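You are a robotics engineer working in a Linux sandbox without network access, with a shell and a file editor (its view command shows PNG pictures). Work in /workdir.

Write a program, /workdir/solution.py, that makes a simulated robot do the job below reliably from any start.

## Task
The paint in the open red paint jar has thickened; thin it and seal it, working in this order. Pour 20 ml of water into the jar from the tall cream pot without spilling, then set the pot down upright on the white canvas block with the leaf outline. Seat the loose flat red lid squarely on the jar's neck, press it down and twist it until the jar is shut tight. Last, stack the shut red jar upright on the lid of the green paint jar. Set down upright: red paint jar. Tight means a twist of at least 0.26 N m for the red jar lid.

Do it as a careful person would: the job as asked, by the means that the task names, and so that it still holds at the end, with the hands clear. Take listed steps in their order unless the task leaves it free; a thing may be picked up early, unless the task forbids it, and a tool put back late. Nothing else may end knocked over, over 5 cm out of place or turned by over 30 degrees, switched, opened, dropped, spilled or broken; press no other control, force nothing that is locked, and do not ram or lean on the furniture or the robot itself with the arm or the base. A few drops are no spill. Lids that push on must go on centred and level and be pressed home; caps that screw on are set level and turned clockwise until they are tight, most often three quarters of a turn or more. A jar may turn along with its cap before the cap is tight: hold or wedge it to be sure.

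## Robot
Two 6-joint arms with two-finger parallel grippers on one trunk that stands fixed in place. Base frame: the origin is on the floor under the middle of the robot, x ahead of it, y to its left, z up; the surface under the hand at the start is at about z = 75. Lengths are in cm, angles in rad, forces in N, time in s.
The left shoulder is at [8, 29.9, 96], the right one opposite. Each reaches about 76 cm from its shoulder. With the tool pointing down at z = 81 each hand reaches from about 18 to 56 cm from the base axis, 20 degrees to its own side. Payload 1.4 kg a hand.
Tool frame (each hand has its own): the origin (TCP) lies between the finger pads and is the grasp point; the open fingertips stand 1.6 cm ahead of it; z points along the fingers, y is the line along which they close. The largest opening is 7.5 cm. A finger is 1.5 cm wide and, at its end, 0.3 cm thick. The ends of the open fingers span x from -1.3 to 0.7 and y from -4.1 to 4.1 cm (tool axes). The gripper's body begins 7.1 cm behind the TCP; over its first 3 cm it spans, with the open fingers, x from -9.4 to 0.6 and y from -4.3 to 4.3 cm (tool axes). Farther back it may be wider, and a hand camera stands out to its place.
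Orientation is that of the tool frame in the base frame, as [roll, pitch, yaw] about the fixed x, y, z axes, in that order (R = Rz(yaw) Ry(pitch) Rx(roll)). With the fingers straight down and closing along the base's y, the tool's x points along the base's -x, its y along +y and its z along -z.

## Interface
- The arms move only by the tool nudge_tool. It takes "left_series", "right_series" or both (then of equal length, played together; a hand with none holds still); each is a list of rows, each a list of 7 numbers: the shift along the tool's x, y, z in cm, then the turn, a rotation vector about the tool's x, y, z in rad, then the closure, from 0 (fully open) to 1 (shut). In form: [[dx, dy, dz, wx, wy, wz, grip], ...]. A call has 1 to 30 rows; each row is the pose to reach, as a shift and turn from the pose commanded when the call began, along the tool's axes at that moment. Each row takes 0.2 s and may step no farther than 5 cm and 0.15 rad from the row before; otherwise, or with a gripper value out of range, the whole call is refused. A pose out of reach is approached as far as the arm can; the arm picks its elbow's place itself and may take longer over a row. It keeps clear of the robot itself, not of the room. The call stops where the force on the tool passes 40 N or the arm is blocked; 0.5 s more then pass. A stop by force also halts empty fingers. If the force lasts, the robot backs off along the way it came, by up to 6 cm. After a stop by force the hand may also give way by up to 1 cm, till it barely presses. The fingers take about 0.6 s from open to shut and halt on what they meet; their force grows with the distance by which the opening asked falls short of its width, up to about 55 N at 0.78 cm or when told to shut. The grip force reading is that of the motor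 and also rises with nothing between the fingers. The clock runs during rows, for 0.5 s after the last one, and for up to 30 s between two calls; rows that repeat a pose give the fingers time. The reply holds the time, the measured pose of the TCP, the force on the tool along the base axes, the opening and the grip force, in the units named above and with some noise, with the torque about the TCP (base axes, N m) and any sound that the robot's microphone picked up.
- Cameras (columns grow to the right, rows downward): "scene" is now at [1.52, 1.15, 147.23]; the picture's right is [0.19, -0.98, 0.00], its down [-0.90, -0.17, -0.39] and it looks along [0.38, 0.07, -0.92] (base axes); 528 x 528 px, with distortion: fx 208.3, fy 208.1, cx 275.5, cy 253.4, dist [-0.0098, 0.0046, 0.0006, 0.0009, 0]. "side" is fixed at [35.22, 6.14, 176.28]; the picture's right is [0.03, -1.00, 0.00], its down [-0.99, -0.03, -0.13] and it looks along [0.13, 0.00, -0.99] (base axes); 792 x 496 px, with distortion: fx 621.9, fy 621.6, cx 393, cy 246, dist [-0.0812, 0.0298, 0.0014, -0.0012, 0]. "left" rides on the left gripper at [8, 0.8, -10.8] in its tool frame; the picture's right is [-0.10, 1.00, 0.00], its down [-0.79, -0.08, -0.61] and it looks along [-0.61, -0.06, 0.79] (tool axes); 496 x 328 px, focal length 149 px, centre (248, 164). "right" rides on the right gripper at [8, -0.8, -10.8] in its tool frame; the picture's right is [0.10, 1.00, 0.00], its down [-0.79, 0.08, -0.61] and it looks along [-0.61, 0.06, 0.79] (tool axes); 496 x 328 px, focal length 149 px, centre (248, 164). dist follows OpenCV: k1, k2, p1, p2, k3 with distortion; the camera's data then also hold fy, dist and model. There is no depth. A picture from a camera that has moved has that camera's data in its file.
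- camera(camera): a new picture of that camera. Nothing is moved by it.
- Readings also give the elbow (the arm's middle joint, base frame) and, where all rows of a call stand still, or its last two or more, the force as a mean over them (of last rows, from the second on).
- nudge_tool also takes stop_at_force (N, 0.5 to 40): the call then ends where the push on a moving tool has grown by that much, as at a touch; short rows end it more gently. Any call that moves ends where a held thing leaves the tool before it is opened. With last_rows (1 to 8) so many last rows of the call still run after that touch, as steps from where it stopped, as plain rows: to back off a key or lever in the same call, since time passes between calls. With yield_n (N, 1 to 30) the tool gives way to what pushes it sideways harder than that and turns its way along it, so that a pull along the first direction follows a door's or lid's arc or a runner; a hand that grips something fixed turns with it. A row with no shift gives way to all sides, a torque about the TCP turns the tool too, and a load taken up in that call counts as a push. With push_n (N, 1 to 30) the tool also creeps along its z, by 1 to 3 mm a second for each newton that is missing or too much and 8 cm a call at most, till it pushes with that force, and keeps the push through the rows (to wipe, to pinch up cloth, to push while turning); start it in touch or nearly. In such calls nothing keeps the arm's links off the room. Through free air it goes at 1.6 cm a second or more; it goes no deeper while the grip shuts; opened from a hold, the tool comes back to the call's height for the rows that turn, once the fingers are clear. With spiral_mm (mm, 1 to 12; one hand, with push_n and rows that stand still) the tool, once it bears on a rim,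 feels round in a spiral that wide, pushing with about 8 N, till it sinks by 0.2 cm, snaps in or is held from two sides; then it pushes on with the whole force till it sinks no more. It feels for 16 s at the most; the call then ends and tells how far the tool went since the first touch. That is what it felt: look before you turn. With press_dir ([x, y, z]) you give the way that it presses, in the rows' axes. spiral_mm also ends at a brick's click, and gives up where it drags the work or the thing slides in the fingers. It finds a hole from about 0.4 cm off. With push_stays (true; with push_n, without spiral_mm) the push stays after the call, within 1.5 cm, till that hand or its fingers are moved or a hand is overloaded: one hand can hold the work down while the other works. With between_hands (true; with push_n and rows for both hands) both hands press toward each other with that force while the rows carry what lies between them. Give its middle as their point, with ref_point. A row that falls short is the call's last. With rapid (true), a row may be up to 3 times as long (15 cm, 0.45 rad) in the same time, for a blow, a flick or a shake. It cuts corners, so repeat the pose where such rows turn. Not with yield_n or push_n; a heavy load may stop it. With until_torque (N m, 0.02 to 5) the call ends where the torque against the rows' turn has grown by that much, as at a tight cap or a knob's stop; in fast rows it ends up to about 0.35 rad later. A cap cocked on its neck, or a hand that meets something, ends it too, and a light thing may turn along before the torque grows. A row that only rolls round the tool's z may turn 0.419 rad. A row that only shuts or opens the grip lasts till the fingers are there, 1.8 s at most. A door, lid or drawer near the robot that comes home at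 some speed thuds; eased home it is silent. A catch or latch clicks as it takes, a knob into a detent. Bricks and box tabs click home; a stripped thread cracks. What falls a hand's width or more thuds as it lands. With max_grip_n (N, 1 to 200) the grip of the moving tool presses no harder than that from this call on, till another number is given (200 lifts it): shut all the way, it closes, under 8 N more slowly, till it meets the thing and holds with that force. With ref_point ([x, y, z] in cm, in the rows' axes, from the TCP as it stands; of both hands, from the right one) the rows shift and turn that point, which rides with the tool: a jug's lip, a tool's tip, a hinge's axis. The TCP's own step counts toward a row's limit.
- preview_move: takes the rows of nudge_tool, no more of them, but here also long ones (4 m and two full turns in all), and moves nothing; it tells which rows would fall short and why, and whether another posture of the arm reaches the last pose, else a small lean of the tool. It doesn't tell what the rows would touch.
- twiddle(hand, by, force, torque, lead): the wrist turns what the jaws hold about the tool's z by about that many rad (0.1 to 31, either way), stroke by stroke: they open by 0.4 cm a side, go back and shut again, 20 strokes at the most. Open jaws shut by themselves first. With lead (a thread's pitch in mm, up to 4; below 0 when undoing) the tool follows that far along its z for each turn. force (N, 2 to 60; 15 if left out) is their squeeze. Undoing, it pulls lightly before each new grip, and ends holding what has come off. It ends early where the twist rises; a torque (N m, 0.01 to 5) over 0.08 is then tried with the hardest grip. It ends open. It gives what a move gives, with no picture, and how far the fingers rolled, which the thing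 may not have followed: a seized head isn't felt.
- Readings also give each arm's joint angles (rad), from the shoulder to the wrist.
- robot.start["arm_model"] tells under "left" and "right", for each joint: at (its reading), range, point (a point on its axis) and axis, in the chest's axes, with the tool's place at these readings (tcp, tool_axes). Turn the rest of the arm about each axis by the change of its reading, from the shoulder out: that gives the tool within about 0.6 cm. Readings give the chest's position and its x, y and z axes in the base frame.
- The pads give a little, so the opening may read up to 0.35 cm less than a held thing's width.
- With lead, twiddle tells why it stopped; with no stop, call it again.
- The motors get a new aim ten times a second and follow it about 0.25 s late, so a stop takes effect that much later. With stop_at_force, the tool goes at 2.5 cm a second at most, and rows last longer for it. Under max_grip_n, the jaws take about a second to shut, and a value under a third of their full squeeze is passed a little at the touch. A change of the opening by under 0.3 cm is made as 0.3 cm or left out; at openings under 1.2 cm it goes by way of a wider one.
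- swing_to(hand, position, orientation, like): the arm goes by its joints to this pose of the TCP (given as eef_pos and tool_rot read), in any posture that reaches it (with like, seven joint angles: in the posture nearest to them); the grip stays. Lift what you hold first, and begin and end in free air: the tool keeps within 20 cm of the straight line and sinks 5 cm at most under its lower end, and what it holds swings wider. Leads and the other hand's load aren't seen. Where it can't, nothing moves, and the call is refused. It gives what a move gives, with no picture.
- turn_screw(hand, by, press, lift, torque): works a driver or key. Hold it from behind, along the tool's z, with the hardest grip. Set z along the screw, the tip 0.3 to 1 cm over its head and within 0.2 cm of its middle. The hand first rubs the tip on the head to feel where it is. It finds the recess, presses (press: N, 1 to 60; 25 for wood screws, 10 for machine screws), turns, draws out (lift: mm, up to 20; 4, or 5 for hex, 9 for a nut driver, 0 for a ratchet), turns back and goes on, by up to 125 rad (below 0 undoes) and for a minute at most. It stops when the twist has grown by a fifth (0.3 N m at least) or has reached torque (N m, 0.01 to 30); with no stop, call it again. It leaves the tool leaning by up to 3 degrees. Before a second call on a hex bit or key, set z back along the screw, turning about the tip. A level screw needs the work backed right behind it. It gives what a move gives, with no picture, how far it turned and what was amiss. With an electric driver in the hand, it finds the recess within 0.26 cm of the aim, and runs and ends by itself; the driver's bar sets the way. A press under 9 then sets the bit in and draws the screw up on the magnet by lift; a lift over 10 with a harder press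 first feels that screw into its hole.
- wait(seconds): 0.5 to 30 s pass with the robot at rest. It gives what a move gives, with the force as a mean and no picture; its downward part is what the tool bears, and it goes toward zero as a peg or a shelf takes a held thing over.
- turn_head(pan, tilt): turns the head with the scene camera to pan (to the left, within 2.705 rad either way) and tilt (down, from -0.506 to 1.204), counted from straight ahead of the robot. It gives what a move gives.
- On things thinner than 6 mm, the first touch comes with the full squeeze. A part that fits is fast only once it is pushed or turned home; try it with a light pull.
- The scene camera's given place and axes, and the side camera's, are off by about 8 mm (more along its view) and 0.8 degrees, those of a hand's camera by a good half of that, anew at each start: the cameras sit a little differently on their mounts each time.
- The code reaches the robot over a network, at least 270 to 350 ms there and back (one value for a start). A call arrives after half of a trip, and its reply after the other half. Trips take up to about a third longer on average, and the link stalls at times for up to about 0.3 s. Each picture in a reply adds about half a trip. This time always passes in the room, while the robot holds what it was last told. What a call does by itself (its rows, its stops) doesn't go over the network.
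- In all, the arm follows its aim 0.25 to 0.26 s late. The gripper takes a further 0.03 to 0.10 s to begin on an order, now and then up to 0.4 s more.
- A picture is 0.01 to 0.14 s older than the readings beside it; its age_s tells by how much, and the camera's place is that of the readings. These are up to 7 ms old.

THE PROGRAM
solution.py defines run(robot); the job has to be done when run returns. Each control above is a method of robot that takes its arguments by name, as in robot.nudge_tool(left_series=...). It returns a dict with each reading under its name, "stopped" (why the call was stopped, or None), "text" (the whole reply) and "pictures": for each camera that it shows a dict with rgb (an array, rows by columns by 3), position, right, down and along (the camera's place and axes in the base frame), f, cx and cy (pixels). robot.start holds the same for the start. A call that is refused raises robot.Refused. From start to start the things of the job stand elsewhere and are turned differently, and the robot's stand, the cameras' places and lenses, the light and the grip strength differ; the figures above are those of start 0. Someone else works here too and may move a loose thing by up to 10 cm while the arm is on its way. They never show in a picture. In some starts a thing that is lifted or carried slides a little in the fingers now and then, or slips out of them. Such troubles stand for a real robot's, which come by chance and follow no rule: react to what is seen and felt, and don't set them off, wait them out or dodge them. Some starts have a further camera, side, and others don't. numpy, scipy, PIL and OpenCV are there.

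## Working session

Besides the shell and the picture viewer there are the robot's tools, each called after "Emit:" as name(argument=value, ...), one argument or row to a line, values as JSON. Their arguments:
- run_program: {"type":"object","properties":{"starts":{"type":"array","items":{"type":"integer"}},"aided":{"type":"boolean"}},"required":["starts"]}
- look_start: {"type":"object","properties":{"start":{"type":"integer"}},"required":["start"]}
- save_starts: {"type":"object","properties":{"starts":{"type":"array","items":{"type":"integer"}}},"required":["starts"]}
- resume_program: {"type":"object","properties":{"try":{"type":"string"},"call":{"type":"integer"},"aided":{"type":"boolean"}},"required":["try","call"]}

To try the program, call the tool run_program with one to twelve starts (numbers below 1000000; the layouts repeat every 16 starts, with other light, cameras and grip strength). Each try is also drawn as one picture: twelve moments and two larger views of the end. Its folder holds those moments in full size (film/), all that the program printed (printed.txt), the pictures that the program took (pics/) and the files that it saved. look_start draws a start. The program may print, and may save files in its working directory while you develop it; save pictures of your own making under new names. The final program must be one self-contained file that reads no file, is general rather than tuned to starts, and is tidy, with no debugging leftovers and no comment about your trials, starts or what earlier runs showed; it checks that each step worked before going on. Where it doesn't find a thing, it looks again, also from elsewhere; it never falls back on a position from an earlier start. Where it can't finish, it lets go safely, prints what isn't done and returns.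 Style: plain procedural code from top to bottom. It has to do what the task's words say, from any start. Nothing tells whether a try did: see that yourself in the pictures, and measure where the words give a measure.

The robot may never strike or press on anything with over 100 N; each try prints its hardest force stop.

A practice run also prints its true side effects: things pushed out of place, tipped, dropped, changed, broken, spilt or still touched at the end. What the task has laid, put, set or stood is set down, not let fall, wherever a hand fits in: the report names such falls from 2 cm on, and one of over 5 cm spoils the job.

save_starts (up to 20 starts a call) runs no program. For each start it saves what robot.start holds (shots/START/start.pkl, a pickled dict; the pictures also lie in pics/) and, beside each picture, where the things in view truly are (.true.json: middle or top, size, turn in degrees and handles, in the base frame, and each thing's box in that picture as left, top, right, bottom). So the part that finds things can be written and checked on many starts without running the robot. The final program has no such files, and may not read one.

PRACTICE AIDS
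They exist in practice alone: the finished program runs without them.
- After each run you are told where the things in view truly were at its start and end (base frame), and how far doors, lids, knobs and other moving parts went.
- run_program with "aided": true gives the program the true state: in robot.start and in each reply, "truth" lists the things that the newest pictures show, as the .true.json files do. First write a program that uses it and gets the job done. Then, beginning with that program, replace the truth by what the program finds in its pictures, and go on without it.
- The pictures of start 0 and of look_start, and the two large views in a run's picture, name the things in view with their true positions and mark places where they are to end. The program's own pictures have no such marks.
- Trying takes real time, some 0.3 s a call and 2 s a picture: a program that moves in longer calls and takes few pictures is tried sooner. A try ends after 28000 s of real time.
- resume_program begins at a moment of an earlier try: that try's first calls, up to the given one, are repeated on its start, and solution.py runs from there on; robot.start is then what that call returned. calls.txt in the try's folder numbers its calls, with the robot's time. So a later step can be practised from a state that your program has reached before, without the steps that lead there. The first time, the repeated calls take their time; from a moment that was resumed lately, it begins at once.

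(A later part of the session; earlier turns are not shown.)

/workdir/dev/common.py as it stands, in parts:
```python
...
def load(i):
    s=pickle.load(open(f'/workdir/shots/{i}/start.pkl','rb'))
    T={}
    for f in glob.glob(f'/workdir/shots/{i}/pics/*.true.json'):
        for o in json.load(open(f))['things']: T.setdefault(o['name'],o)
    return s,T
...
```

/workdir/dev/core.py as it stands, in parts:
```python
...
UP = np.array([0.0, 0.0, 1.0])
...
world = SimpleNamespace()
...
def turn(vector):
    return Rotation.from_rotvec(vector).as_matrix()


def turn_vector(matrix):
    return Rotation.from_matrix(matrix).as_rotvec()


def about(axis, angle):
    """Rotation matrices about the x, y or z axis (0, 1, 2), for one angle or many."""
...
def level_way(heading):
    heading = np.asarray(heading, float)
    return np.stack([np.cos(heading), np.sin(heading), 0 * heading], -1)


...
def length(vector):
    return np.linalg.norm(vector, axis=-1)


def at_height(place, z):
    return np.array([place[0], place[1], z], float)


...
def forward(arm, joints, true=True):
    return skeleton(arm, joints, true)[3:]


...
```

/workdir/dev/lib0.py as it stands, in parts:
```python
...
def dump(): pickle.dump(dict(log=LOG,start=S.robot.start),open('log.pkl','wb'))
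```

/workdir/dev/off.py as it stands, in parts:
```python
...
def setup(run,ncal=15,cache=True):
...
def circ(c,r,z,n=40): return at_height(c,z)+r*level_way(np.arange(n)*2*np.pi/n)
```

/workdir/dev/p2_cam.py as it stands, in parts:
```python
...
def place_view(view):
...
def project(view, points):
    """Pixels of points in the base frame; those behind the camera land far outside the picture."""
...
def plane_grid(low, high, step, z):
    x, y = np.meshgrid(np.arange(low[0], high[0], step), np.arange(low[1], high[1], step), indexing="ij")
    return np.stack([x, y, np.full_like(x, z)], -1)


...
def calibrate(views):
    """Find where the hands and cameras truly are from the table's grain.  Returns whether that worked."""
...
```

```bash
cd /workdir/dev; cat p2_cam.py; cat e5.py; cat devwrap.py; cat build.sh; cat off.py; cat common.py; cat mont.py; cat t3.py
```

```text
# ---------------------------------------------------------------- cameras

def camera_axes(picture):
    return Rotation.from_matrix(np.stack([picture["right"], picture["down"], picture["along"]], 1)).as_matrix()


def make_view(camera, picture):
    """A picture with its lens and its camera's pose, as given and as corrected."""
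    view = SimpleNamespace(
        camera=camera, rgb=np.ascontiguousarray(picture["rgb"]), given=(np.array(picture["position"]), camera_axes(picture)),
        focal=np.array([picture["f"], picture.get("fy", picture["f"])]), middle=np.array([picture["cx"], picture["cy"]]) - 0.5,
        dist=np.array(picture.get("dist", np.zeros(5)), float), arm=getattr(world, camera, None))
    if view.arm:
        axes = view.given[1] @ view.arm.read_mount[1].T
        view.joints = inverse(view.arm, view.given[0] - axes @ view.arm.read_mount[0], axes, true=False)[0]
    place_view(view)
    return view


def place_view(view):
    if view.arm:
        position, axes = forward(view.arm, view.joints)
        view.position, view.axes = position + axes @ view.arm.mount[0], axes @ view.arm.mount[1]
    else:
        view.position = view.given[0] + view.given[1] @ world.head_error[:3]
        view.axes = view.given[1] @ turn(world.head_error[3:])


def look(camera):
    return make_view(camera, world.robot.camera(camera=camera)["pictures"][camera])


def project(view, points):
    """Pixels of points in the base frame; those behind the camera land far outside the picture."""
    local = (points - view.position) @ view.axes
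    depth = np.maximum(local[..., 2], 1e-3)
    x, y = np.clip(local[..., 0] / depth, -9, 9), np.clip(local[..., 1] / depth, -9, 9)
    k1, k2, p1, p2, k3 = view.dist
    r2 = x * x + y * y
    scale = 1 + r2 * (k1 + r2 * (k2 + r2 * k3))
    bent = np.stack([x * scale + 2 * p1 * x * y + p2 * (r2 + 2 * x * x),
                     y * scale + 2 * p2 * x * y + p1 * (r2 + 2 * y * y)], -1)
    return np.where(local[..., 2:] > 0.5, bent * view.focal + view.middle, -1e4)


def sample(image, pixels):
    """Image values at a 2-D array of pixel places; zero outside the picture."""
    return cv2.remap(image, pixels.astype(np.float32), None, cv2.INTER_LINEAR)


def plane_grid(low, high, step, z):
    x, y = np.meshgrid(np.arange(low[0], high[0], step), np.arange(low[1], high[1], step), indexing="ij")
    return np.stack([x, y, np.full_like(x, z)], -1)


def tints(rgb):
    """Logarithms of red over green and of blue over green."""
    logs = np.log(rgb.astype(np.float32) + 8)
    return logs[..., 0] - logs[..., 1], logs[..., 2] - logs[..., 1]


def wood_mask(rgb):
    red, blue = tints(cv2.GaussianBlur(rgb, (0, 0), 1.2))
    return (red > 0.1) & (red < 0.62) & (blue < -0.33) & (blue < 0.1 - 1.1 * red)


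# ---------------------------------------------------------------- self-calibration

def table_features(view):
    """Marks in the table's grain: places on the table, rays in the camera's axes, descriptors."""
    low, step = np.array([15.0, -55.0]), 0.14
    grid = plane_grid(low, (90, 55), step, TABLE)
    pixels = project(view, grid)
    grey = cv2.remap(cv2.cvtColor(view.rgb, cv2.COLOR_RGB2GRAY), pixels.astype(np.float32), None, cv2.INTER_CUBIC)
    usable = cv2.erode(wood_mask(view.rgb).astype(np.uint8), np.ones((5, 5)), borderValue=0)
    usable = sample(usable, pixels) * (view.position[2] - TABLE > 0.35 * length(grid - view.position))
    marks, descriptors = cv2.SIFT_create(2000, contrastThreshold=0.012, edgeThreshold=20).detectAndCompute(grey, usable)
    places = low + step * (np.array([mark.pt[::-1] for mark in marks]).reshape(-1, 2) - 0.25)
    rays = (np.c_[places, np.full(len(places), TABLE)] - view.position) @ view.axes
    return places, rays / rays[:, 2:], descriptors


def match_features(first, second, reach):
    """Rays to the marks that two pictures share, or None."""
    if min(len(first[0]), len(second[0])) < 20:
        return None
    a, b = first[2], second[2]
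    unlike = (a * a).sum(1)[:, None] + (b * b).sum(1) - 2 * a @ b.T
    unlike[cdist(first[0], second[0]) > reach] = 1e9
    best = np.argpartition(unlike, 1, axis=1)[:, :2]
    scores = np.take_along_axis(unlike, best, 1)
    i = np.flatnonzero((scores[:, 0] < 0.68 * scores[:, 1]) & (scores[:, 1] < 1e9))
    j = best[i, 0]
    if len(i) < 15:
        return None
    mapping, agree = cv2.findHomography(first[0][i], second[0][j], cv2.RANSAC, 0.25)
    if mapping is None or agree.sum() < 15:
        return None
    keep = np.flatnonzero(agree)[:80]
    return first[1][i[keep]], second[1][j[keep]]


def transfer_error(first, second, rays, seen):
    """Pixel errors of table marks carried over from one camera pose to another."""
    ways = rays @ first.axes.T
    local = (first.position + ways * ((TABLE - first.position[2]) / ways[:, 2:]) - second.position) @ second.axes
    return (local[:, :2] / local[:, 2:] - seen[:, :2]) * second.focal


def apply_errors(errors, views):
    """Set both arms' joint offsets, sag and camera mounts, the head camera's error, and each picture's play."""
    for arm, part in zip(world.arms, errors[:26].reshape(2, 13)):
        arm.offsets, arm.sag = part[:6], part[6]
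        arm.mount = (arm.read_mount[0] + part[7:10], turn(part[10:]) @ arm.read_mount[1])
    world.head_error = errors[26:32]
    for view, play in zip(views, errors[32:].reshape(-1, 6)):
        place_view(view)
        view.position, view.axes = view.position + play[:3], turn(play[3:]) @ view.axes


def fit_errors(views, pairs, errors):
    """Gauss-Newton fit of the errors that make the shared marks agree.  Returns them and the median miss."""
    spread = np.r_[([0.008, 0.008, 0.01, 0.05, 0.05, 0.06, 0.15] + [0.3] * 3 + [0.006] * 3) * 2,
                   0.6, 0.6, 1.0, [0.012] * 3, ([0.05] * 3 + [0.0025] * 3) * len(views)]
    for tolerance in (20, 8, 3, 1.2, 0.7, 0.7):
        poses = []
        for nudge in np.r_[np.eye(32, len(errors)) * 1e-5, np.zeros((1, len(errors)))]:
            apply_errors(errors + nudge, views)
            poses.append([(view.position, view.axes) for view in views])
        slopes = np.zeros((len(views), 6, len(errors)))
        for n, view in enumerate(views):
            slopes[n, :, :32] = np.array([np.r_[pose[n][0] - view.position, turn_vector(pose[n][1] @ view.axes.T)]
                                          for pose in poses[:32]]).T / 1e-5
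            slopes[n, :, 32 + 6 * n:38 + 6 * n] = np.eye(6)
        normal, pull, misses = np.diag(spread ** -2), errors / spread ** 2, []
        for (i, j), (rays, seen) in pairs.items():
            miss = transfer_error(views[i], views[j], rays, seen)
            changes = [transfer_error(shifted(views[i], step[:6]), shifted(views[j], step[6:]), rays, seen) - miss
                       for step in np.eye(12) * 1e-5]
            slope = np.stack(changes, -1).reshape(-1, 12) / 1e-5
            weighted = slope.T / np.repeat(1 + (length(miss) / tolerance) ** 2, 2)
            chain = np.r_[slopes[i], slopes[j]]
            normal += chain.T @ (weighted @ slope) @ chain
            pull += chain.T @ (weighted @ miss.ravel())
            misses.append(length(miss))
        errors = errors - np.linalg.solve(normal, pull)
    apply_errors(errors, views)
    return errors, np.median(np.concatenate(misses))


def shifted(view, step):
    return SimpleNamespace(position=view.position + step[:3], axes=turn(step[3:]) @ view.axes, focal=view.focal)


def calibrate(views):
    """Find where the hands and cameras truly are from the table's grain.  Returns whether that worked."""
    errors = np.zeros(32 + 6 * len(views))
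    apply_errors(errors, views)
    for reach in (9.0, 2.0):
        features = [table_features(view) for view in views]
        pairs = {(i, j): match_features(features[i], features[j], reach) for i in range(len(views)) for j in range(i)}
        pairs = {key: pair for key, pair in pairs.items() if pair}
        if not pairs:
            return False
        errors, miss = fit_errors(views, pairs, errors)
    links = [sum(n in key for key in pairs) for n in range(len(views))]
    print(f"calibration: {len(pairs)} pairs of pictures agree within {miss:.2f} px", links)
    return miss < 1 and all(sum(view.arm is arm and count > 1 for view, count in zip(views, links)) >= 5 for arm in world.arms)


def experiment(robot):
    world.robot=robot; world.head_error=np.zeros(6)
    world.left,world.right=world.arms=[make_arm(n,robot.start) for n in('left','right')]
    def go(arm,p,R):
        q,room=inverse(arm,np.array(p,float),R)
        if room<0.02: print('no reach',p,room); return False
        s=follow(arm,timed(arm,np.linspace(arm.joints,q,12),16)); return True
    park={a.name:([22,-a.sign*44,98],tool_axes(-a.sign*0.7,1.25)) for a in world.arms}
    for a in world.arms:
        p,R=pose_of(a)
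        if p[2]<95: go(a,p+[-3,0,7],R)
        go(a,*park[a.name])
    note(robot.turn_head(pan=0,tilt=1.0))
    views=[look('scene')]
    for a in world.arms:
        for r,bearing,rel,pitch,z in [(34,.35,0,1.45,93),(40,.6,.95,1.3,91),(38,.75,-.95,1.4,92),(53,.7,0,.95,91),(41,.6,-.8,.9,91),(42,.5,.7,.9,91),(42,.85,0,1.5,90)]:
            b=a.sign*bearing
            p=at_height(a.base+r*level_way(b),z)
            if go(a,p,tool_axes(b+a.sign*rel,pitch)): pause(); views.append(look(a.name))
        go(a,*park[a.name])
    t=_tm.time(); print(calibrate(views),_tm.time()-t)
    for a in world.arms: print(np.degrees(a.offsets),a.sag,a.mount[0]-a.read_mount[0])
    print(world.head_error)


# ================= dev wrapper: record / replay =================
import pickle as _pk, traceback as _tb, os as _os, time as _tm
class _Rec:
    def __init__(s, robot, replay=None):
        s.r=robot; s.log=[]; s.Refused=robot.Refused; s.start=robot.start; s.old=[]
        if replay:
            D=_pk.load(open(f'/workdir/runs/{replay[0]}/log.pkl','rb')); s.start=D['start']; s.old=D['log'][:replay[1]]
        s.truth={o['name']:o for o in s.start.get('truth',[])}
    def __getattr__(s,name):
        def call(**kw):
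            k=len(s.log)
            if k<len(s.old):
                e=s.old[k]
                if e['name']!=name: raise SystemExit(f'replay mismatch at {k+1}: {name} vs {e["name"]}')
                r=e['reply']
            else:
                try: r=getattr(s.r,name)(**kw)
                except s.Refused as x: r=x.args; print('  REFUSED',name,x)
            s.log.append(dict(name=name,kw=kw,reply=r))
            if isinstance(r,tuple): raise s.Refused(*r)
            for o in r.get('truth',[]): s.truth[o['name']]=o
            if k>=len(s.old):
                if r.get('stopped'): print(f'  [{k+1}] STOPPED',r['stopped'])
                for key in r:
                    if key not in _KNOWN and not any(key.endswith(e) for e in _ENDS): print(f'  [{k+1}]',key,':',r[key])
            return r
        return call
_KNOWN={'stopped','text','time_s','chest position','chest axes','head pan, tilt','truth','pictures','taken'}
_ENDS=('_eef_pos','_tool_rot','_ft_force','_ft_torque','_gripper_width','_gripper_force','joint angles','_elbow','mean force',"z of")
_main=globals().get('experiment') or run
def run(robot):
    import builtins
    np.set_printoptions(precision=2,suppress=True,linewidth=200)
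    rec=_Rec(robot,globals().get('REPLAY')); t=_tm.process_time()
    globals()['print']=lambda *a,**k: builtins.print(f'#{len(rec.log)}',*a,**k)
    try: _main(rec)
    finally:
        _pk.dump(dict(start=rec.start,log=rec.log),open('log.pkl','wb')); print('cpu',round(_tm.process_time()-t))
#!/bin/bash
# build.sh [experiment.py]  -> dev build ; build.sh final -> clean build
cd /workdir/dev; cat p[0-9]_*.py > core.py
if [ "$1" = final ]; then cp core.py ../solution.py; else cat core.py $1 devwrap.py > ../solution.py; fi
python3 -m py_compile ../solution.py; rm -rf ../__pycache__
# offline helpers
import core,pickle,os,numpy as np,cv2
from core import *
from common import crop
np.set_printoptions(precision=2,suppress=True,linewidth=200)
def setup(run,ncal=15,cache=True):
    D=pickle.load(open(f'/workdir/runs/{run}/log.pkl','rb'))
    world.head_error=np.zeros(6); world.left,world.right=world.arms=[make_arm(n,D['start']) for n in('left','right')]
    V=[]; T={o['name']:o for o in D['start'].get('truth',[])}
    for k,e in enumerate(D['log']):
        if e['name']=='camera':
            v=make_view(e['kw']['camera'],e['reply']['pictures'][e['kw']['camera']]); v.call=k+1
            T=dict(T); T.update({o['name']:o for o in e['reply'].get('truth',[])}); v.truth=T; V.append(v)
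    f=f'/workdir/dev/cache/{run}.pkl'; os.makedirs('/workdir/dev/cache',exist_ok=True)
    if cache and os.path.exists(f): apply_errors(pickle.load(open(f,'rb')),[])
    else:
        calibrate(V[:ncal])
        pickle.dump(np.r_[np.concatenate([np.r_[a.offsets,a.sag,a.mount[0]-a.read_mount[0],turn_vector(a.mount[1]@a.read_mount[1].T)] for a in world.arms]),world.head_error],open(f,'wb'))
    for v in V: place_view(v)
    return D,V,T
def save(rows,name='m.png'):
    rows=[np.hstack(r) for r in rows]; w=max(r.shape[1] for r in rows)
    cv2.imwrite('/workdir/dev/'+name,np.vstack([cv2.copyMakeBorder(r,0,0,0,w-r.shape[1],0) for r in rows])[:,:,::-1])
def zoom(v,P,r,size,pts=(),im=None):
    c=project(v,np.asarray(P,float)) if len(P)==3 else np.array(P); out=crop(v.rgb if im is None else im,c,r,size)
    for Q,col in pts:
        for u in project(v,np.asarray(Q,float)).reshape(-1,2): cv2.circle(out,tuple(np.round((u-c+r)*size/(2*r)).astype(int).tolist()),1,col,-1)
    return out
def circ(c,r,z,n=40): return at_height(c,z)+r*level_way(np.arange(n)*2*np.pi/n)
import json,pickle,glob,os,numpy as np
def load(i):
    s=pickle.load(open(f'/workdir/shots/{i}/start.pkl','rb'))
    T={}
    for f in glob.glob(f'/workdir/shots/{i}/pics/*.true.json'):
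        for o in json.load(open(f))['things']: T.setdefault(o['name'],o)
    return s,T
import cv2
def proj(p,P):
    P=np.atleast_2d(np.asarray(P,float))-np.asarray(p['position'])
    z=P@np.asarray(p['along']); x=P@np.asarray(p['right'])/z; y=P@np.asarray(p['down'])/z
    if 'dist' in p:
        k1,k2,p1,p2,k3=p['dist']; r2=x*x+y*y; g=1+k1*r2+k2*r2*r2+k3*r2**3
        x,y=x*g+2*p1*x*y+p2*(r2+2*x*x), y*g+p1*(r2+2*y*y)+2*p2*x*y
    return np.stack([p['f']*x+p['cx'],p.get('fy',p['f'])*y+p['cy']],1)
def crop(im,c,r,size):
    M=np.array([[2*r/size,0,c[0]-r],[0,2*r/size,c[1]-r]])
    return cv2.warpAffine(im,M,(size,size),flags=cv2.INTER_CUBIC|cv2.WARP_INVERSE_MAP)
import sys,glob,cv2,numpy as np
# mont.py run pattern cols scale [first last]
run,pat,cols,sc=sys.argv[1],sys.argv[2],int(sys.argv[3]),float(sys.argv[4])
fs=sorted(f for p in pat.split(',') for f in glob.glob(f'/workdir/runs/{run}/pics/{p}.png'))
if len(sys.argv)>5: fs=[f for f in fs if int(sys.argv[5])<=int(f.split('/')[-1].split('_')[0])<=int(sys.argv[6])]
ims=[]
for f in fs:
    im=cv2.resize(cv2.imread(f),None,fx=sc,fy=sc,interpolation=cv2.INTER_CUBIC if sc>1 else cv2.INTER_AREA)
    cv2.putText(im,f.split('/')[-1][:-4],(3,14),0,0.5,(255,255,0),1); ims.append(im)
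H=max(i.shape[0] for i in ims); Wd=max(i.shape[1] for i in ims)
ims=[cv2.copyMakeBorder(i,0,H-i.shape[0],0,Wd-i.shape[1],0) for i in ims]
while len(ims)%cols: ims.append(np.zeros_like(ims[0]))
cv2.imwrite('/workdir/dev/m.png',np.vstack([np.hstack(ims[k:k+cols]) for k in range(0,len(ims),cols)]))
print(len(fs))
from off import *
rows=[];rows2=[]
for run in ['007_start0','007_start1','007_start5','007_start6']:
    D,V,T=setup(run); row=[]; row2=[]
    for a in world.arms:
        vs=[v for v in V if v.arm is a]; mx=np.max([v.rgb for v in vs],0); v=vs[0]; p,R=forward(a,v.joints)
        pts=[(p+np.array([[.65,s*y,z] for z in(1.6,0,-2) for y in(3.75,) for s in(1,-1)])@R.T,(255,0,0)),(p+np.array([[x,s*3.75,1.6] for x in(-.85,) for s in(1,-1)])@R.T,(0,0,255))]
        for s in(1,-1): row.append(zoom(v,p+R@[.65,s*3.75,.8],20,200,pts,mx))
        for n,r,z in(('red jar lid',2.55,76.4),('red paint jar',2.4,79.7),('brush pot',3.5,85),('green paint jar',2.55,81.3)):
            c=at_height(T[n]['centre'],z); ok=[v for v in vs if 30<project(v,c)[0]<466 and 25<project(v,c)[1]<140] or vs
            v=min(ok,key=lambda v:length(v.position-c)/(v.position[2]-z)**.7); u=project(v,circ(c,r,z))
            row2.append(zoom(v,c,np.ptp(u,axis=0).max()*.7,200,[(circ(c,r,z),(0,0,255))]))
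    rows.append(row); rows2.append(row2)
save([rows[0]+rows[1],rows[2]+rows[3]]+rows2)
```

View /workdir/start0/pics/000_scene.png

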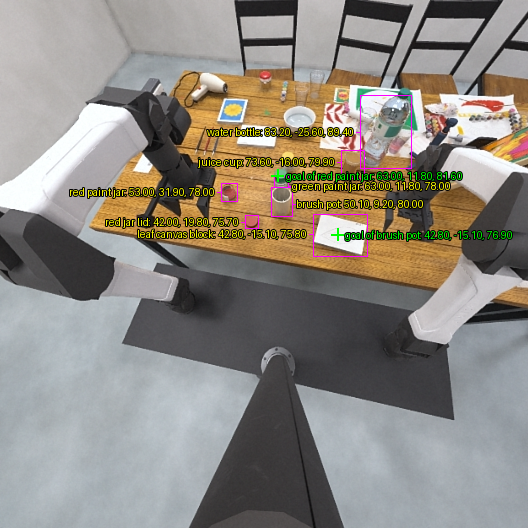

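```bash
cd /workdir; ls runs runs/007_start0; cat runs/007_start0/printed.txt | cut -c1-300; python3 -c "
import pickle
D=pickle.load(open('runs/007_start0/log.pkl','rb'))
for o in D['start']['truth']: print(o)
"
```

```text
runs:
002_start0
003_start0
003_start3
004_start0
005_start0
005_start5
005_start6
006_start0
007_start0
007_start1
007_start5
007_start6

runs/007_start0:
calls.txt
film
film.png
log.pkl
pics
printed.txt
solution.py
#49 calibration: 105 pairs of pictures agree within 0.52 px [14, 14, 14, 14, 14, 14, 14, 14, 14, 14, 14, 14, 14, 14, 14]
#49 True 21.65425395965576
#49 [ 1.67 -0.33  0.13 -4.05 -1.31  0.43] 0.061557680787450754 [-0.71 -0.03  1.23]
#49 [-1.9   0.5  -0.07  2.1   2.49  2.13] 0.05067564753426347 [-0.16  0.13 -0.03]
#49 [ 0.31 -0.38 -0.04 -0.01  0.    0.03]
#49 cpu 12
{'name': 'brush pot', 'centre': [50.1, 9.2, 80.0], 'size': [7.2, 7.0, 10.0], 'yaw': -2.0, 'tilt': 0, 'foot_top_z': [75.0, 85.0]}
{'name': 'red paint jar', 'centre': [53.0, 31.9, 78.0], 'size': [6.0, 6.0, 6.0], 'yaw': -171.0, 'tilt': 0, 'foot_top_z': [75.0, 81.0]}
{'name': 'leaf canvas block', 'centre': [42.8, -15.1, 75.8], 'size': [18.0, 13.0, 1.6], 'yaw': 84.0, 'tilt': 0, 'foot_top_z': [75.0, 76.6]}
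{'name': 'green paint jar', 'centre': [63.0, 11.8, 78.0], 'size': [6.0, 6.0, 6.0], 'yaw': -45.0, 'tilt': 0, 'foot_top_z': [75.0, 81.0]}
{'name': 'red jar lid', 'centre': [42.0, 19.8, 75.7], 'size': [5.1, 5.1, 1.4], 'yaw': -180.0, 'tilt': 0, 'foot_top_z': [75.0, 76.4]}
{'name': 'juice cup', 'centre': [73.6, -16.0, 79.9], 'size': [7.2, 7.2, 9.8], 'yaw': 180.0, 'tilt': 0, 'foot_top_z': [75.0, 84.8]}
{'name': 'water bottle', 'centre': [83.2, -25.6, 89.4], 'size': [9.8, 9.8, 28.8], 'yaw': 158.0, 'tilt': 0, 'foot_top_z': [75.0, 103.8]}
```

```bash
cd /workdir/dev; ./build.sh e5.py; python3 t3.py; python3 mont.py 007_start5 '*_left' 3 1.0; cp m.png m2.png; python3 t3.py
```

```text
8
```

View /workdir/dev/m.png

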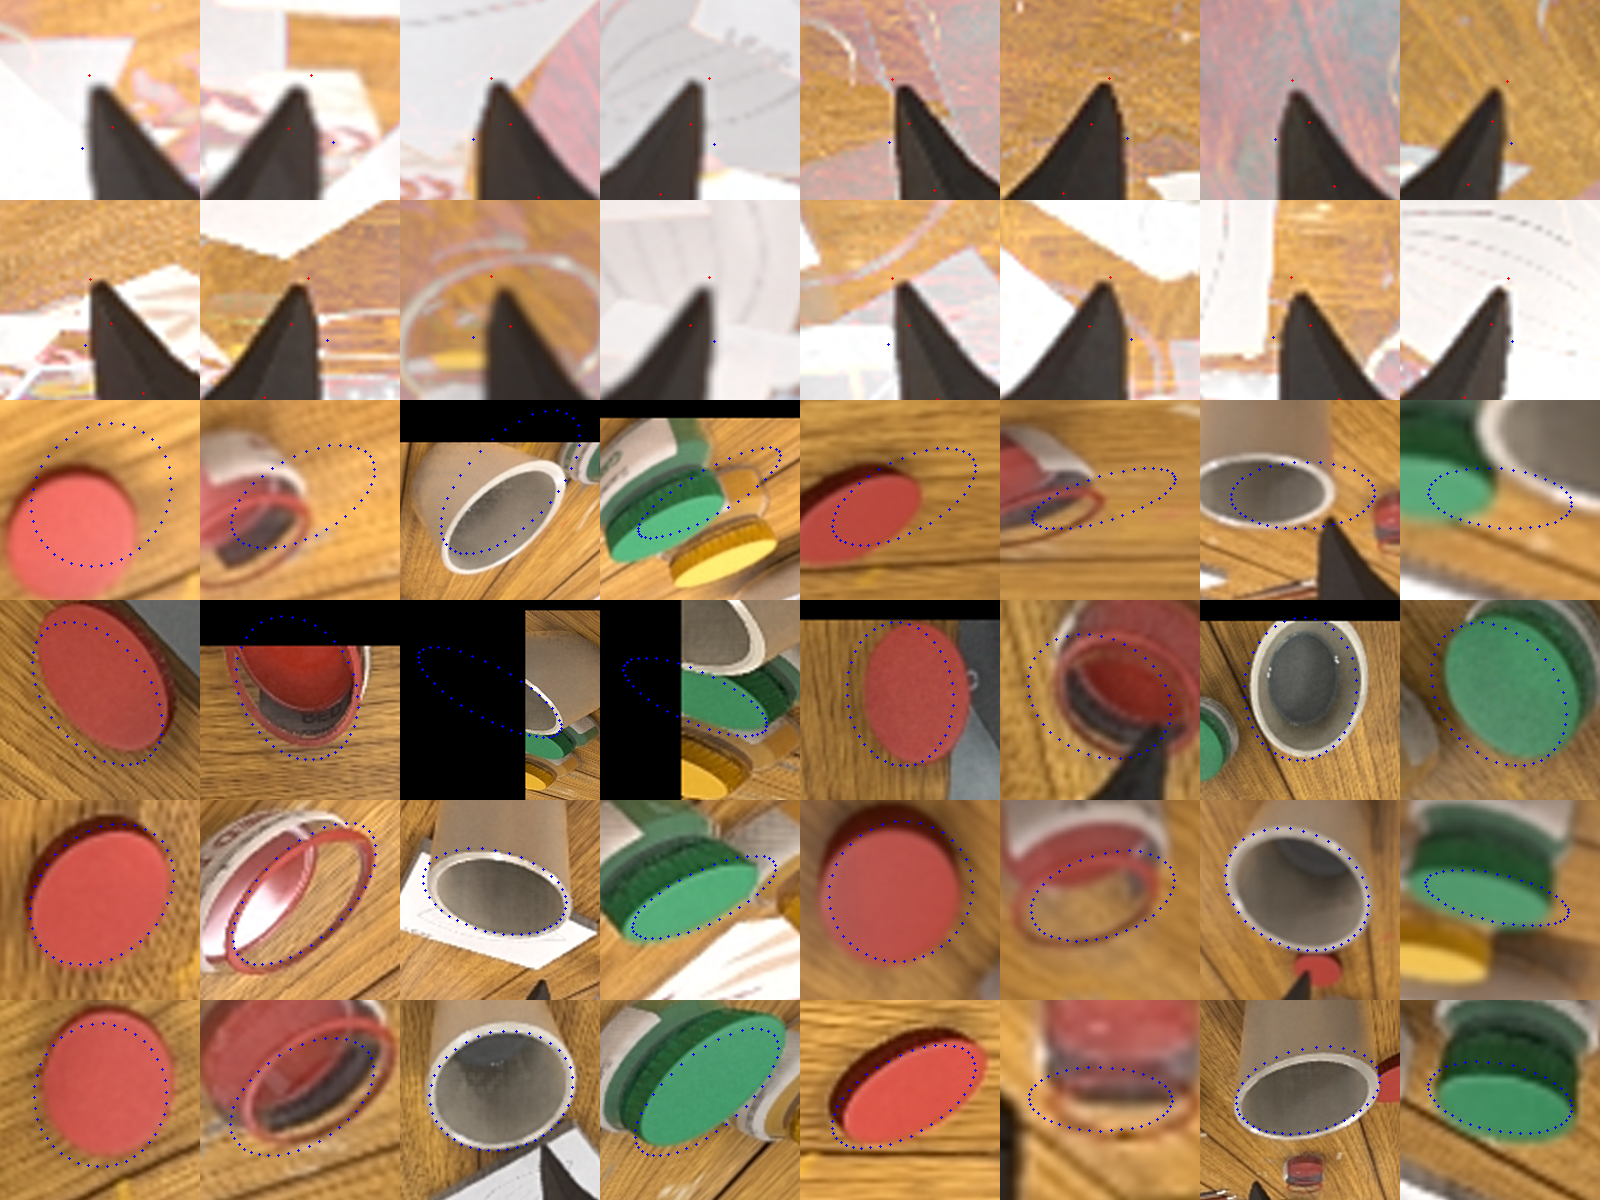

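View /workdir/dev/m2.png

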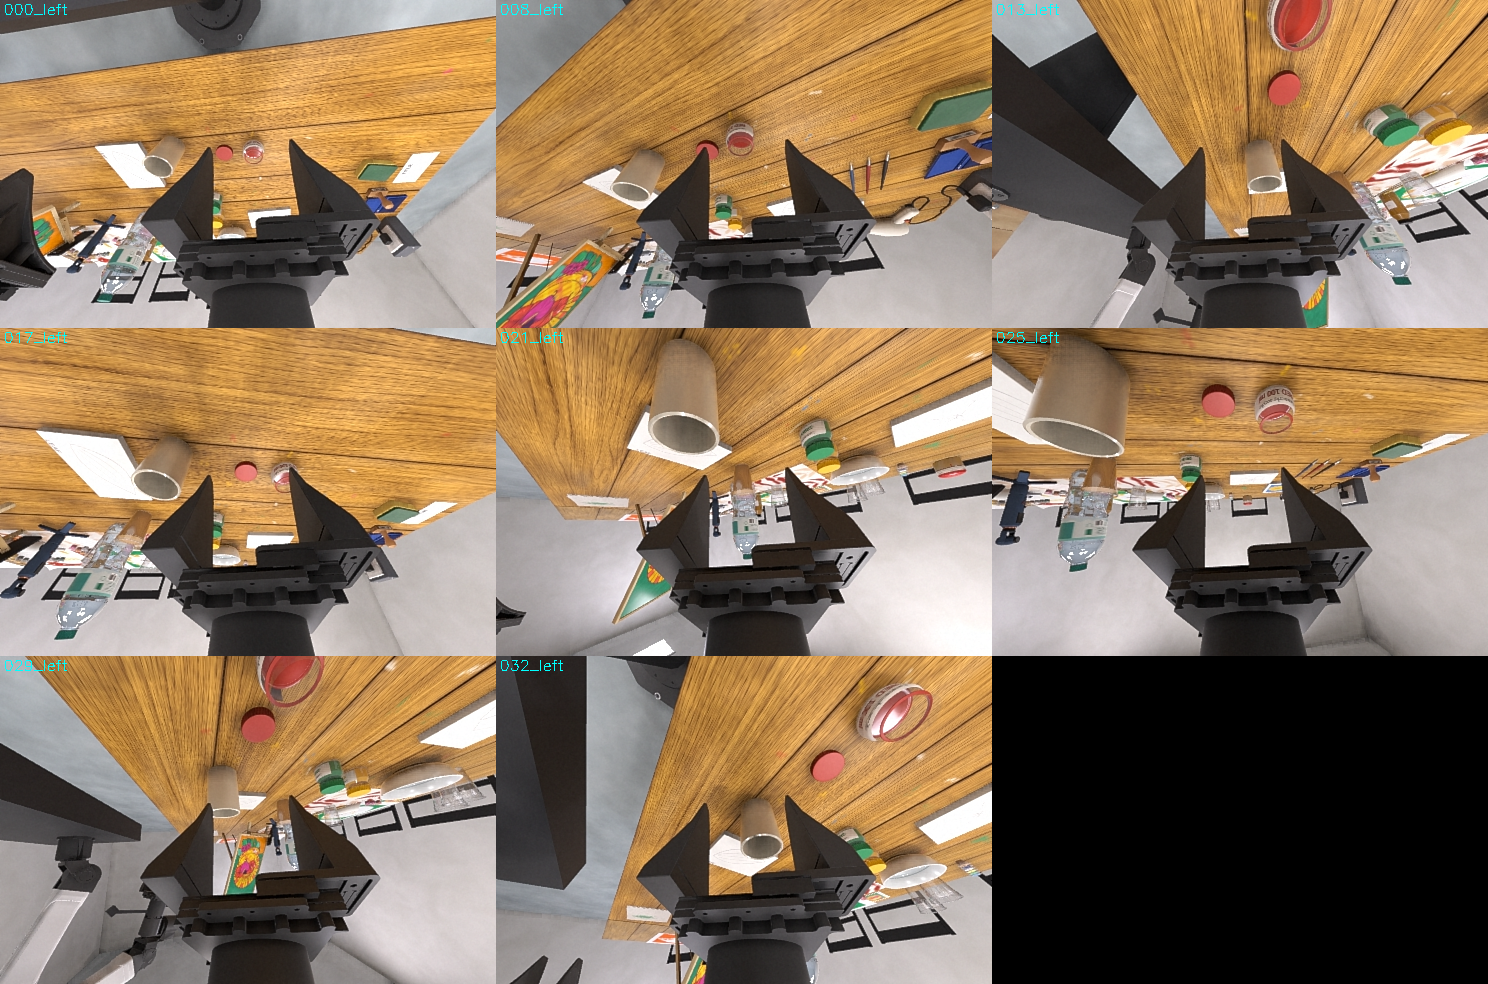

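```bash
cd /workdir/dev; cat > t4.py <<'EOF'
from off import *
from scipy.optimize import minimize
import sys
SH={'red jar lid':((1,-2,1),[(2.55,76.4,75.0,1)]),
    'red paint jar':((1,-2,1),[(2.55,79.7,79.7,1),(2.25,79.7,79.7,-1)]),
    'brush pot':((0,0,1),[(3.55,85,85,1),(3.15,85,85,-1)]),
    'green paint jar':((-1,1.5,-.5),[(2.55,81.3,81.3,1)])}
def grads(v,mix,s=0.9):
    im=v.rgb.astype(np.float32)@np.float32(mix)
    return np.stack([ndimage.gaussian_filter(im,s,order=o) for o in((0,1),(1,0))],-1)
A=np.arange(48)*2*np.pi/48; U=level_way(A)
def score(v,G,cs,edges,g0=15):
    c0=cs.mean(0); tot=0
    for r,zf,zn,sg in edges:
        near=(U@(v.position-at_height(c0,0))>r)
        rim=r*U+np.where(near,zn,zf)[:,None]*UP
        p0=project(v,at_height(c0,0)+rim); t=project(v,at_height(c0,0)+rim+.01*level_way(A+np.pi/2))-p0
        n=np.stack([-t[:,1],t[:,0]],1)/(length(t)[:,None]+1e-9)
        px=project(v,np.c_[cs,0*cs[:,0]][:,None]+rim)
        g=np.stack([ndimage.map_coordinates(G[...,k],[px[...,1],px[...,0]],order=1) for k in(0,1)],-1)
        tot=tot+np.tanh(-sg*(g*n).sum(-1)/g0).mean(1)
    return tot/len(edges)
def locate(v,name,guess,reach=3,edges=None):
    mix,e=SH[name]; e=edges or e; G=grads(v,mix); c=np.array(guess[:2],float)
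    for R,st in((reach,.12),(.2,.02)):
        cs=plane_grid(c-R,c+R+st/2,st,0)[...,:2].reshape(-1,2); s=score(v,G,cs,e); c=cs[s.argmax()]
    return c,s.max()
if __name__=='__main__':
  for run in ['007_start0','007_start1','007_start5','007_start6']:
    D,V,T=setup(run); print(run)
    for n in SH:
        c=np.array(T[n]['centre']); out=[]
        for v in V:
            u=project(v,circ(c,2.5,SH[n][1][0][1]))
            if v.arm and not(u.min()>5 and u[:,0].max()<490 and u[:,1].max()<170): continue
            p,s=locate(v,n,c); d=length(v.position-c)
            if d<40 or not v.arm: out.append(f'{v.camera[0]}({p[0]-c[0]:.2f},{p[1]-c[1]:.2f}|{s:.2f})')
        print(' ',n[:9],c[:2],' '.join(out))
EOF
python3 t4.py
```

```text
007_start0
  red jar l [42.  19.8] s(1.32,-1.42|0.94) l(1.22,-1.58|0.93) l(1.44,-1.32|0.89) l(1.26,-1.54|0.83) r(1.26,-1.26|0.82) r(1.58,-1.04|0.85)
  red paint [53.  31.9] s(1.60,-1.96|0.06) l(1.46,-2.10|0.37)
  brush pot [50.1  9.2] s(0.76,-1.78|0.69) l(0.74,-1.90|0.82) l(0.78,-1.60|0.94) r(1.20,-1.74|0.78) r(1.30,-1.58|0.70)
  green pai [63.  11.8] s(0.64,-2.36|0.84) l(1.76,-2.42|0.19) l(0.78,-2.12|0.86) r(1.40,-2.34|0.87)
007_start1
  red jar l [28.2 -7. ] s(-0.50,0.40|0.92) l(-0.68,0.42|0.63) l(-0.56,0.40|0.86) l(-0.52,0.48|0.86) l(-0.70,0.28|0.88) r(-0.66,0.40|0.84) r(-0.72,0.60|0.85) r(-0.56,0.44|0.90)
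  red paint [41.3 -1.4] s(-0.90,0.54|0.12) l(-0.72,0.66|0.33) l(-0.76,0.56|0.28) l(-0.64,0.54|0.54) l(-0.58,0.98|0.31) l(-0.72,0.56|0.33) r(-0.92,0.20|0.26) r(-0.78,0.54|0.31) r(-0.84,0.58|0.26) r(-0.68,0.54|0.46) r(-0.58,0.18|0.34) r(-0.76,0.66|0.29)
  brush pot [ 30.3 -20. ] s(-0.38,0.42|0.93) r(-0.46,0.36|0.85) r(-0.38,0.42|0.92)
  green pai [ 37.4 -27.5] s(-0.38,0.48|0.82) l(-0.08,0.02|0.82) r(-0.42,0.48|0.85) r(-0.30,0.54|0.89) r(-0.20,0.32|0.60)
007_start5
  red jar l [46.8  5. ] s(0.38,-0.16|0.88) l(-0.06,-0.30|0.69) l(0.06,-0.34|0.88) l(0.32,-0.20|0.89) l(0.26,-0.16|0.80) l(0.16,-0.04|0.79) l(0.32,-0.24|0.85) r(0.12,0.50|0.68) r(0.38,0.10|0.75) r(0.52,-0.08|0.73) r(0.40,-0.04|0.72) r(-2.38,-0.24|0.03)
  red paint [46.5 13.8] s(0.22,-0.14|0.07) l(-0.14,-0.08|0.27) l(0.02,-0.16|0.18) l(0.06,-0.24|0.46) l(0.14,-0.24|0.73) r(-0.02,-0.08|0.25) r(0.60,-0.20|0.31) r(0.18,-0.24|0.43)
  brush pot [43.2 -9.7] s(0.06,-0.14|0.77) l(-0.02,-0.10|0.71) l(0.32,-0.02|0.48) l(0.02,-0.10|0.81) l(0.02,0.26|0.46) r(-0.08,-0.00|0.90) r(0.14,-0.14|0.63) r(-0.06,-0.44|0.80) r(0.04,0.08|0.89)
  green pai [67.8 -3. ] s(-0.12,-0.40|0.85) l(0.46,-0.22|0.89) r(-0.34,-0.22|0.77) r(0.38,-0.60|0.79) r(-0.52,-0.98|0.73)
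007_start6
  red jar l [37.  20.2] s(-0.00,0.36|0.94) l(-0.18,0.42|0.96) l(0.02,0.50|0.92) r(-0.12,0.52|0.88) r(0.02,0.68|0.67)
  red paint [49.6 34.4] s(-0.44,0.30|0.05) l(-0.48,0.48|0.40) l(-0.36,0.40|0.30)
  brush pot [41.8  7.5] s(0.12,0.18|0.70) l(-0.04,0.28|0.96) l(0.26,0.28|0.87) l(0.10,0.50|0.55) l(-0.04,0.36|0.97) r(0.20,0.44|0.81) r(0.34,0.58|0.85) r(0.22,0.10|0.45)
  green pai [58.  12.2] s(-0.04,0.40|0.87) l(-0.10,0.46|0.83) l(0.08,0.70|0.66) l(0.30,0.62|0.84) l(0.08,0.74|0.87) l(-0.04,0.54|0.81) r(0.40,0.64|0.90) r(0.30,0.70|0.88)
```

```bash
cd /workdir/dev; cat > t5.py <<'EOF'
from off import *
import t4,core,re,inspect
src=inspect.getsource(core.fit_errors).replace("([0.05] * 3 + [0.0025] * 3) * len(views)","([.5] * 3 + [0.02] * 3) * len(views)")
exec(src,core.__dict__)
for run in ['007_start0','007_start1','007_start5','007_start6']:
    D,V,T=setup(run); calibrate(V)
    A=[];B=[]
    for n in t4.SH:
        if n=='red paint jar': continue
        c=np.array(T[n]['centre'])
        for v in V:
            u=project(v,circ(c,2.5,t4.SH[n][1][0][1]))
            if not v.arm or not(u.min()>5 and u[:,0].max()<490 and u[:,1].max()<170) or length(v.position-c)>35: continue
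            p,s=t4.locate(v,n,c)
            if s>.7: A.append(p);B.append(c[:2])
    A=np.array(A);B=np.array(B); a=A-A.mean(0); b=B-B.mean(0)
    z=(b@[1,1j])@np.conj(a@[1,1j])/((a**2).sum()); print(run,'scale',abs(z),'rot',np.degrees(np.angle(z)),'shift',B.mean(0)-A.mean(0),'rms',np.sqrt(np.mean(abs(b@[1,1j]-z*(a@[1,1j]))**2)),len(A))
    R=about(2,np.angle(z)); s=abs(z)
    P=[(v.camera,getattr(v,'joints',None),at_height(B.mean(0),75)+s*R@(v.position-at_height(A.mean(0),75)),R@v.axes) for v in V]
    pickle.dump(P,open(f'cache/true_{run}.pkl','wb'))
    print(' head',V[0].given[1].T@(P[0][2]-V[0].given[0]),np.degrees(turn_vector(V[0].given[1].T@P[0][3])))
    for a in world.arms:
        Q=[p for p in P if p[0]==a.name]
        def res(x):
            a.offsets=x[:6]; a.sag=x[6]; out=[]
            for _,q,p,Rc in Q:
                pp,RR=forward(a,q); out.append(np.r_[pp+RR@(a.read_mount[0]+x[7:10])+[x[13],x[14],0]-p,20*turn_vector(RR@turn(x[10:13])@a.read_mount[1]@Rc.T)])
            return np.r_[np.ravel(out),x[13:15]*W,x[:13]*.05]
        for W in(100,0.01):
            r=least_squares(res,np.zeros(15)); x=r.x; e=r.fun[:6*len(Q)].reshape(-1,6)
            print(' ',a.name,np.degrees(x[:6]),x[6:10],np.degrees(x[10:13]),x[13:],'res',np.sqrt((e**2).mean(0)))
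EOF
python3 t5.py
```

```text
calibration: 104 pairs of pictures agree within 0.51 px [13, 14, 14, 14, 14, 14, 13, 14, 14, 14, 14, 14, 14, 14, 14]
007_start0 scale 0.9874900357132772 rot 1.479583623952175 shift [-0.8   0.69] rms 0.12274304546885466 10
 head [0.53 0.1  0.11] [-0.54 -1.12 -0.03]
  left [ 0.65 -2.1   7.55 -9.9  -1.3   1.88] [ 2.47 -0.34 -0.02  1.57] [-0.26 -0.09  0.36] [-0.  0.] res [0.15 0.18 0.14 0.12 0.07 0.04]
  left [-0.56 -0.15  0.89 -5.12 -1.35  0.48] [ 0.58 -0.71 -0.04  1.46] [ 0.19 -0.12  0.02] [-1.81  0.12] res [0.08 0.05 0.04 0.05 0.04 0.03]
  right [ 0.01  1.65 -1.77  2.72  2.57  2.33] [-0.02 -0.3   0.02  0.03] [-0.59  0.16 -0.52] [0. 0.] res [0.08 0.11 0.09 0.1  0.07 0.1 ]
  right [0.5  0.66 0.76 1.17 2.52 2.89] [ 0.51 -0.17  0.02  0.05] [-0.39  0.18 -0.63] [0.75 0.06] res [0.05 0.05 0.08 0.11 0.05 0.09]
calibration: 104 pairs of pictures agree within 0.49 px [14, 13, 14, 14, 14, 14, 14, 14, 14, 14, 14, 13, 14, 14, 14]
007_start1 scale 1.00578891847507 rot -0.9751977769678978 shift [ 0.11 -0.37] rms 0.07021991615214693 8
 head [-0.87 -0.14  1.85] [0.65 0.3  0.61]
  left [ 0.28  1.19 -2.01  2.93  2.33 -3.38] [-0.51 -0.04  0.   -0.73] [ 0.27  0.32 -1.31] [ 0. -0.] res [0.1  0.12 0.11 0.08 0.04 0.05]
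  left [ 0.79  0.16  0.22  1.72  2.28 -2.75] [-0.15  0.08  0.01 -0.73] [ 0.06  0.35 -1.14] [ 0.73 -0.04] res [0.07 0.12 0.06 0.09 0.03 0.05]
  right [-0.77  0.31  0.67  0.17  0.07  4.87] [ 0.33  0.29 -0.01 -1.29] [-0.46  0.14  0.44] [ 0. -0.] res [0.07 0.07 0.05 0.07 0.05 0.07]
  right [-0.3   0.35  1.1  -0.32  0.02  5.49] [ 0.56  0.31 -0.01 -1.28] [-0.27  0.15  0.25] [ 0.24 -0.31] res [0.05 0.05 0.05 0.07 0.04 0.06]
calibration: 104 pairs of pictures agree within 0.46 px [14, 14, 14, 14, 14, 14, 14, 14, 14, 14, 14, 14, 13, 13, 14]
007_start5 scale 0.9982100926401402 rot 0.4152541888958811 shift [-0.17 -0.38] rms 0.09278433168195069 13
 head [ 0.12  0.1  -0.24] [-0.48 -0.49  0.45]
  left [ 0.36 -0.43  3.36 -3.97  0.31  1.93] [ 1.27 -0.26 -0.02  0.01] [-0.57  0.12  1.54] [-0. -0.] res [0.06 0.06 0.06 0.08 0.04 0.06]
  left [-0.27 -0.01  1.65 -2.66  0.34  1.17] [ 0.74 -0.35 -0.03 -0.02] [-0.31  0.09  1.35] [-0.58 -0.21] res [0.06 0.05 0.04 0.05 0.03 0.06]
  right [-1.38  0.11 -0.07  1.73 -1.14  4.22] [-0.29  0.28 -0.01  0.38] [-0.8  -0.31  0.5 ] [ 0. -0.] res [0.19 0.14 0.09 0.09 0.1  0.1 ]
  right [ 0.16  0.49  1.61 -0.45 -1.33  6.18] [ 0.8   0.37 -0.01  0.49] [-0.14 -0.29 -0.07] [ 0.75 -1.04] res [0.05 0.06 0.07 0.07 0.04 0.09]
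calibration: 105 pairs of pictures agree within 0.48 px [14, 14, 14, 14, 14, 14, 14, 14, 14, 14, 14, 14, 14, 14, 14]
007_start6 scale 0.995774705029203 rot -0.2735132423669302 shift [-0.15 -0.26] rms 0.07425886955311455 10
 head [ 0.4   0.98 -0.04] [ 0.66  0.11 -0.04]
  left [-0.05  0.69 -0.49  1.    0.76 -1.53] [ 0.15 -0.19 -0.01  0.32] [ 0.04  0.15 -1.9 ] [ 0. -0.] res [0.07 0.06 0.04 0.06 0.04 0.06]
  left [ 0.13  0.25  0.6   0.34  0.74 -1.31] [ 0.37 -0.13 -0.    0.33] [-0.03  0.16 -1.84] [ 0.31 -0.05] res [0.06 0.04 0.05 0.06 0.03 0.06]
  right [ 0.84 -0.09  2.47 -3.12  1.03 -5.19] [ 0.98  0.49 -0.04  0.14] [-0.13 -0.09  0.45] [-0.  0.] res [0.06 0.05 0.08 0.09 0.04 0.08]
  right [ 0.17  0.32  0.77 -1.8   1.07 -6.06] [ 0.44  0.41 -0.04  0.12] [-0.4  -0.16  0.72] [-0.59  0.24] res [0.04 0.03 0.07 0.06 0.04 0.08]
```

```bash
cd /workdir/dev; cat > t6.py <<'EOF'
from off import *
import t4,core,re,inspect
base=inspect.getsource(core.fit_errors)
old=re.search(r"spread = .*?len\(views\)\]",base,re.S).group(0)
var={'cur':old,
'A':"spread = np.r_[([0.005, 0.008, 0.012, 0.05, 0.05, 0.06, 0.2,.5,.2,.7] + [0.006] * 3) * 2,0.6, 0.6, 1.0, [0.012] * 3, ([0.1] * 3 + [0.004] * 3) * len(views)]",
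'B':"spread = np.r_[([0.003, 0.008, 0.012, 0.05, 0.05, 0.06, 0.3,.5,.2,.7] + [0.006] * 3) * 2,0.6, 0.6, 1.0, [0.012] * 3, ([0.08] * 3 + [0.003] * 3) * len(views)]",
}
for run in ['007_start0','007_start1','007_start5','007_start6']:
  for k,t in var.items():
    exec(base.replace(old,t),core.__dict__)
    D,V,T=setup(run); core.print=lambda *a:0; calibrate(V)
    for v in V: place_view(v)
    E=[]; sc=[]
    for n in t4.SH:
        if n=='red paint jar': continue
        c=np.array(T[n]['centre']); e=[]
        for v in V:
            u=project(v,circ(c,2.5,t4.SH[n][1][0][1]))
            if not v.arm or not(u.min()>5 and u[:,0].max()<490 and u[:,1].max()<170) or length(v.position-c)>35: continue
            p,s=t4.locate(v,n,c)
            if s>.7: e.append(p-c[:2])
        if len(e)>1: sc+=list(e-np.mean(e,0))
        E+=e
    print(run,k,'err',np.mean(E,0),'scatter %.3f'%np.sqrt(np.mean(np.square(sc))*2),*[np.r_[np.degrees(a.offsets),a.sag] for a in world.arms])
EOF
python3 t6.py
```

```text
007_start0 cur err [ 1.14 -1.6 ] scatter 0.269 [ 1.67 -0.33  0.13 -4.05 -1.31  0.43  0.06] [-1.9   0.5  -0.07  2.1   2.49  2.13  0.05]
007_start0 A err [ 0.87 -1.13] scatter 0.284 [ 1.14 -0.83  0.8  -4.19 -1.39  0.49  0.01] [-1.3   0.95 -0.67  2.23  2.53  2.2   0.04]
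007_start0 B err [ 0.79 -0.76] scatter 0.277 [ 0.78 -1.22  1.43 -4.44 -1.39  0.5   0.09] [-0.93  1.4  -1.22  2.29  2.57  2.19  0.14]
007_start1 cur err [-0.56  0.42] scatter 0.108 [ 0.1  -0.09  0.48  1.85  2.2  -1.71  0.02] [ 0.2  -0.07  0.64  0.59 -0.1   5.58  0.06]
007_start1 A err [-0.45  0.39] scatter 0.118 [ 0.03  0.01  0.3   1.88  2.25 -1.88 -0.  ] [ 0.07  0.07  0.22  0.85 -0.11  5.51  0.05]
007_start1 B err [-0.51  0.4 ] scatter 0.122 [ 0.07 -0.02  0.33  1.9   2.21 -1.86  0.01] [ 0.1   0.07  0.42  0.67 -0.15  5.55  0.09]
007_start5 cur err [ 0.18 -0.12] scatter 0.185 [ 0.24 -0.46  0.67 -1.13  0.32 -0.59  0.02] [-1.52  0.29  0.31  1.12 -1.22  5.48  0.01]
007_start5 A err [0.15 0.14] scatter 0.187 [ 0.1  -0.78  1.12 -1.28  0.38 -0.4  -0.02] [-1.18  0.39  0.09  1.13 -1.18  5.51 -0.02]
007_start5 B err [0.01 0.34] scatter 0.201 [ 0.03 -1.09  1.67 -1.49  0.38 -0.32 -0.04] [-0.87  0.41  0.18  1.01 -1.17  5.63 -0.05]
007_start6 cur err [0.09 0.47] scatter 0.194 [-0.54  0.41 -0.3   1.08  0.72  0.43  0.08] [ 0.98  0.15  0.21 -1.1   0.95 -5.24  0.05]
007_start6 A err [0.19 0.24] scatter 0.227 [-0.36  0.59 -0.64  1.17  0.74  0.25  0.07] [ 0.71 -0.06  0.34 -1.04  0.98 -5.3  -0.01]
007_start6 B err [0.28 0.11] scatter 0.233 [-0.25  0.88 -0.88  1.15  0.77  0.17  0.18] [ 0.51 -0.08  0.46 -1.11  0.9  -5.32  0.06]
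```

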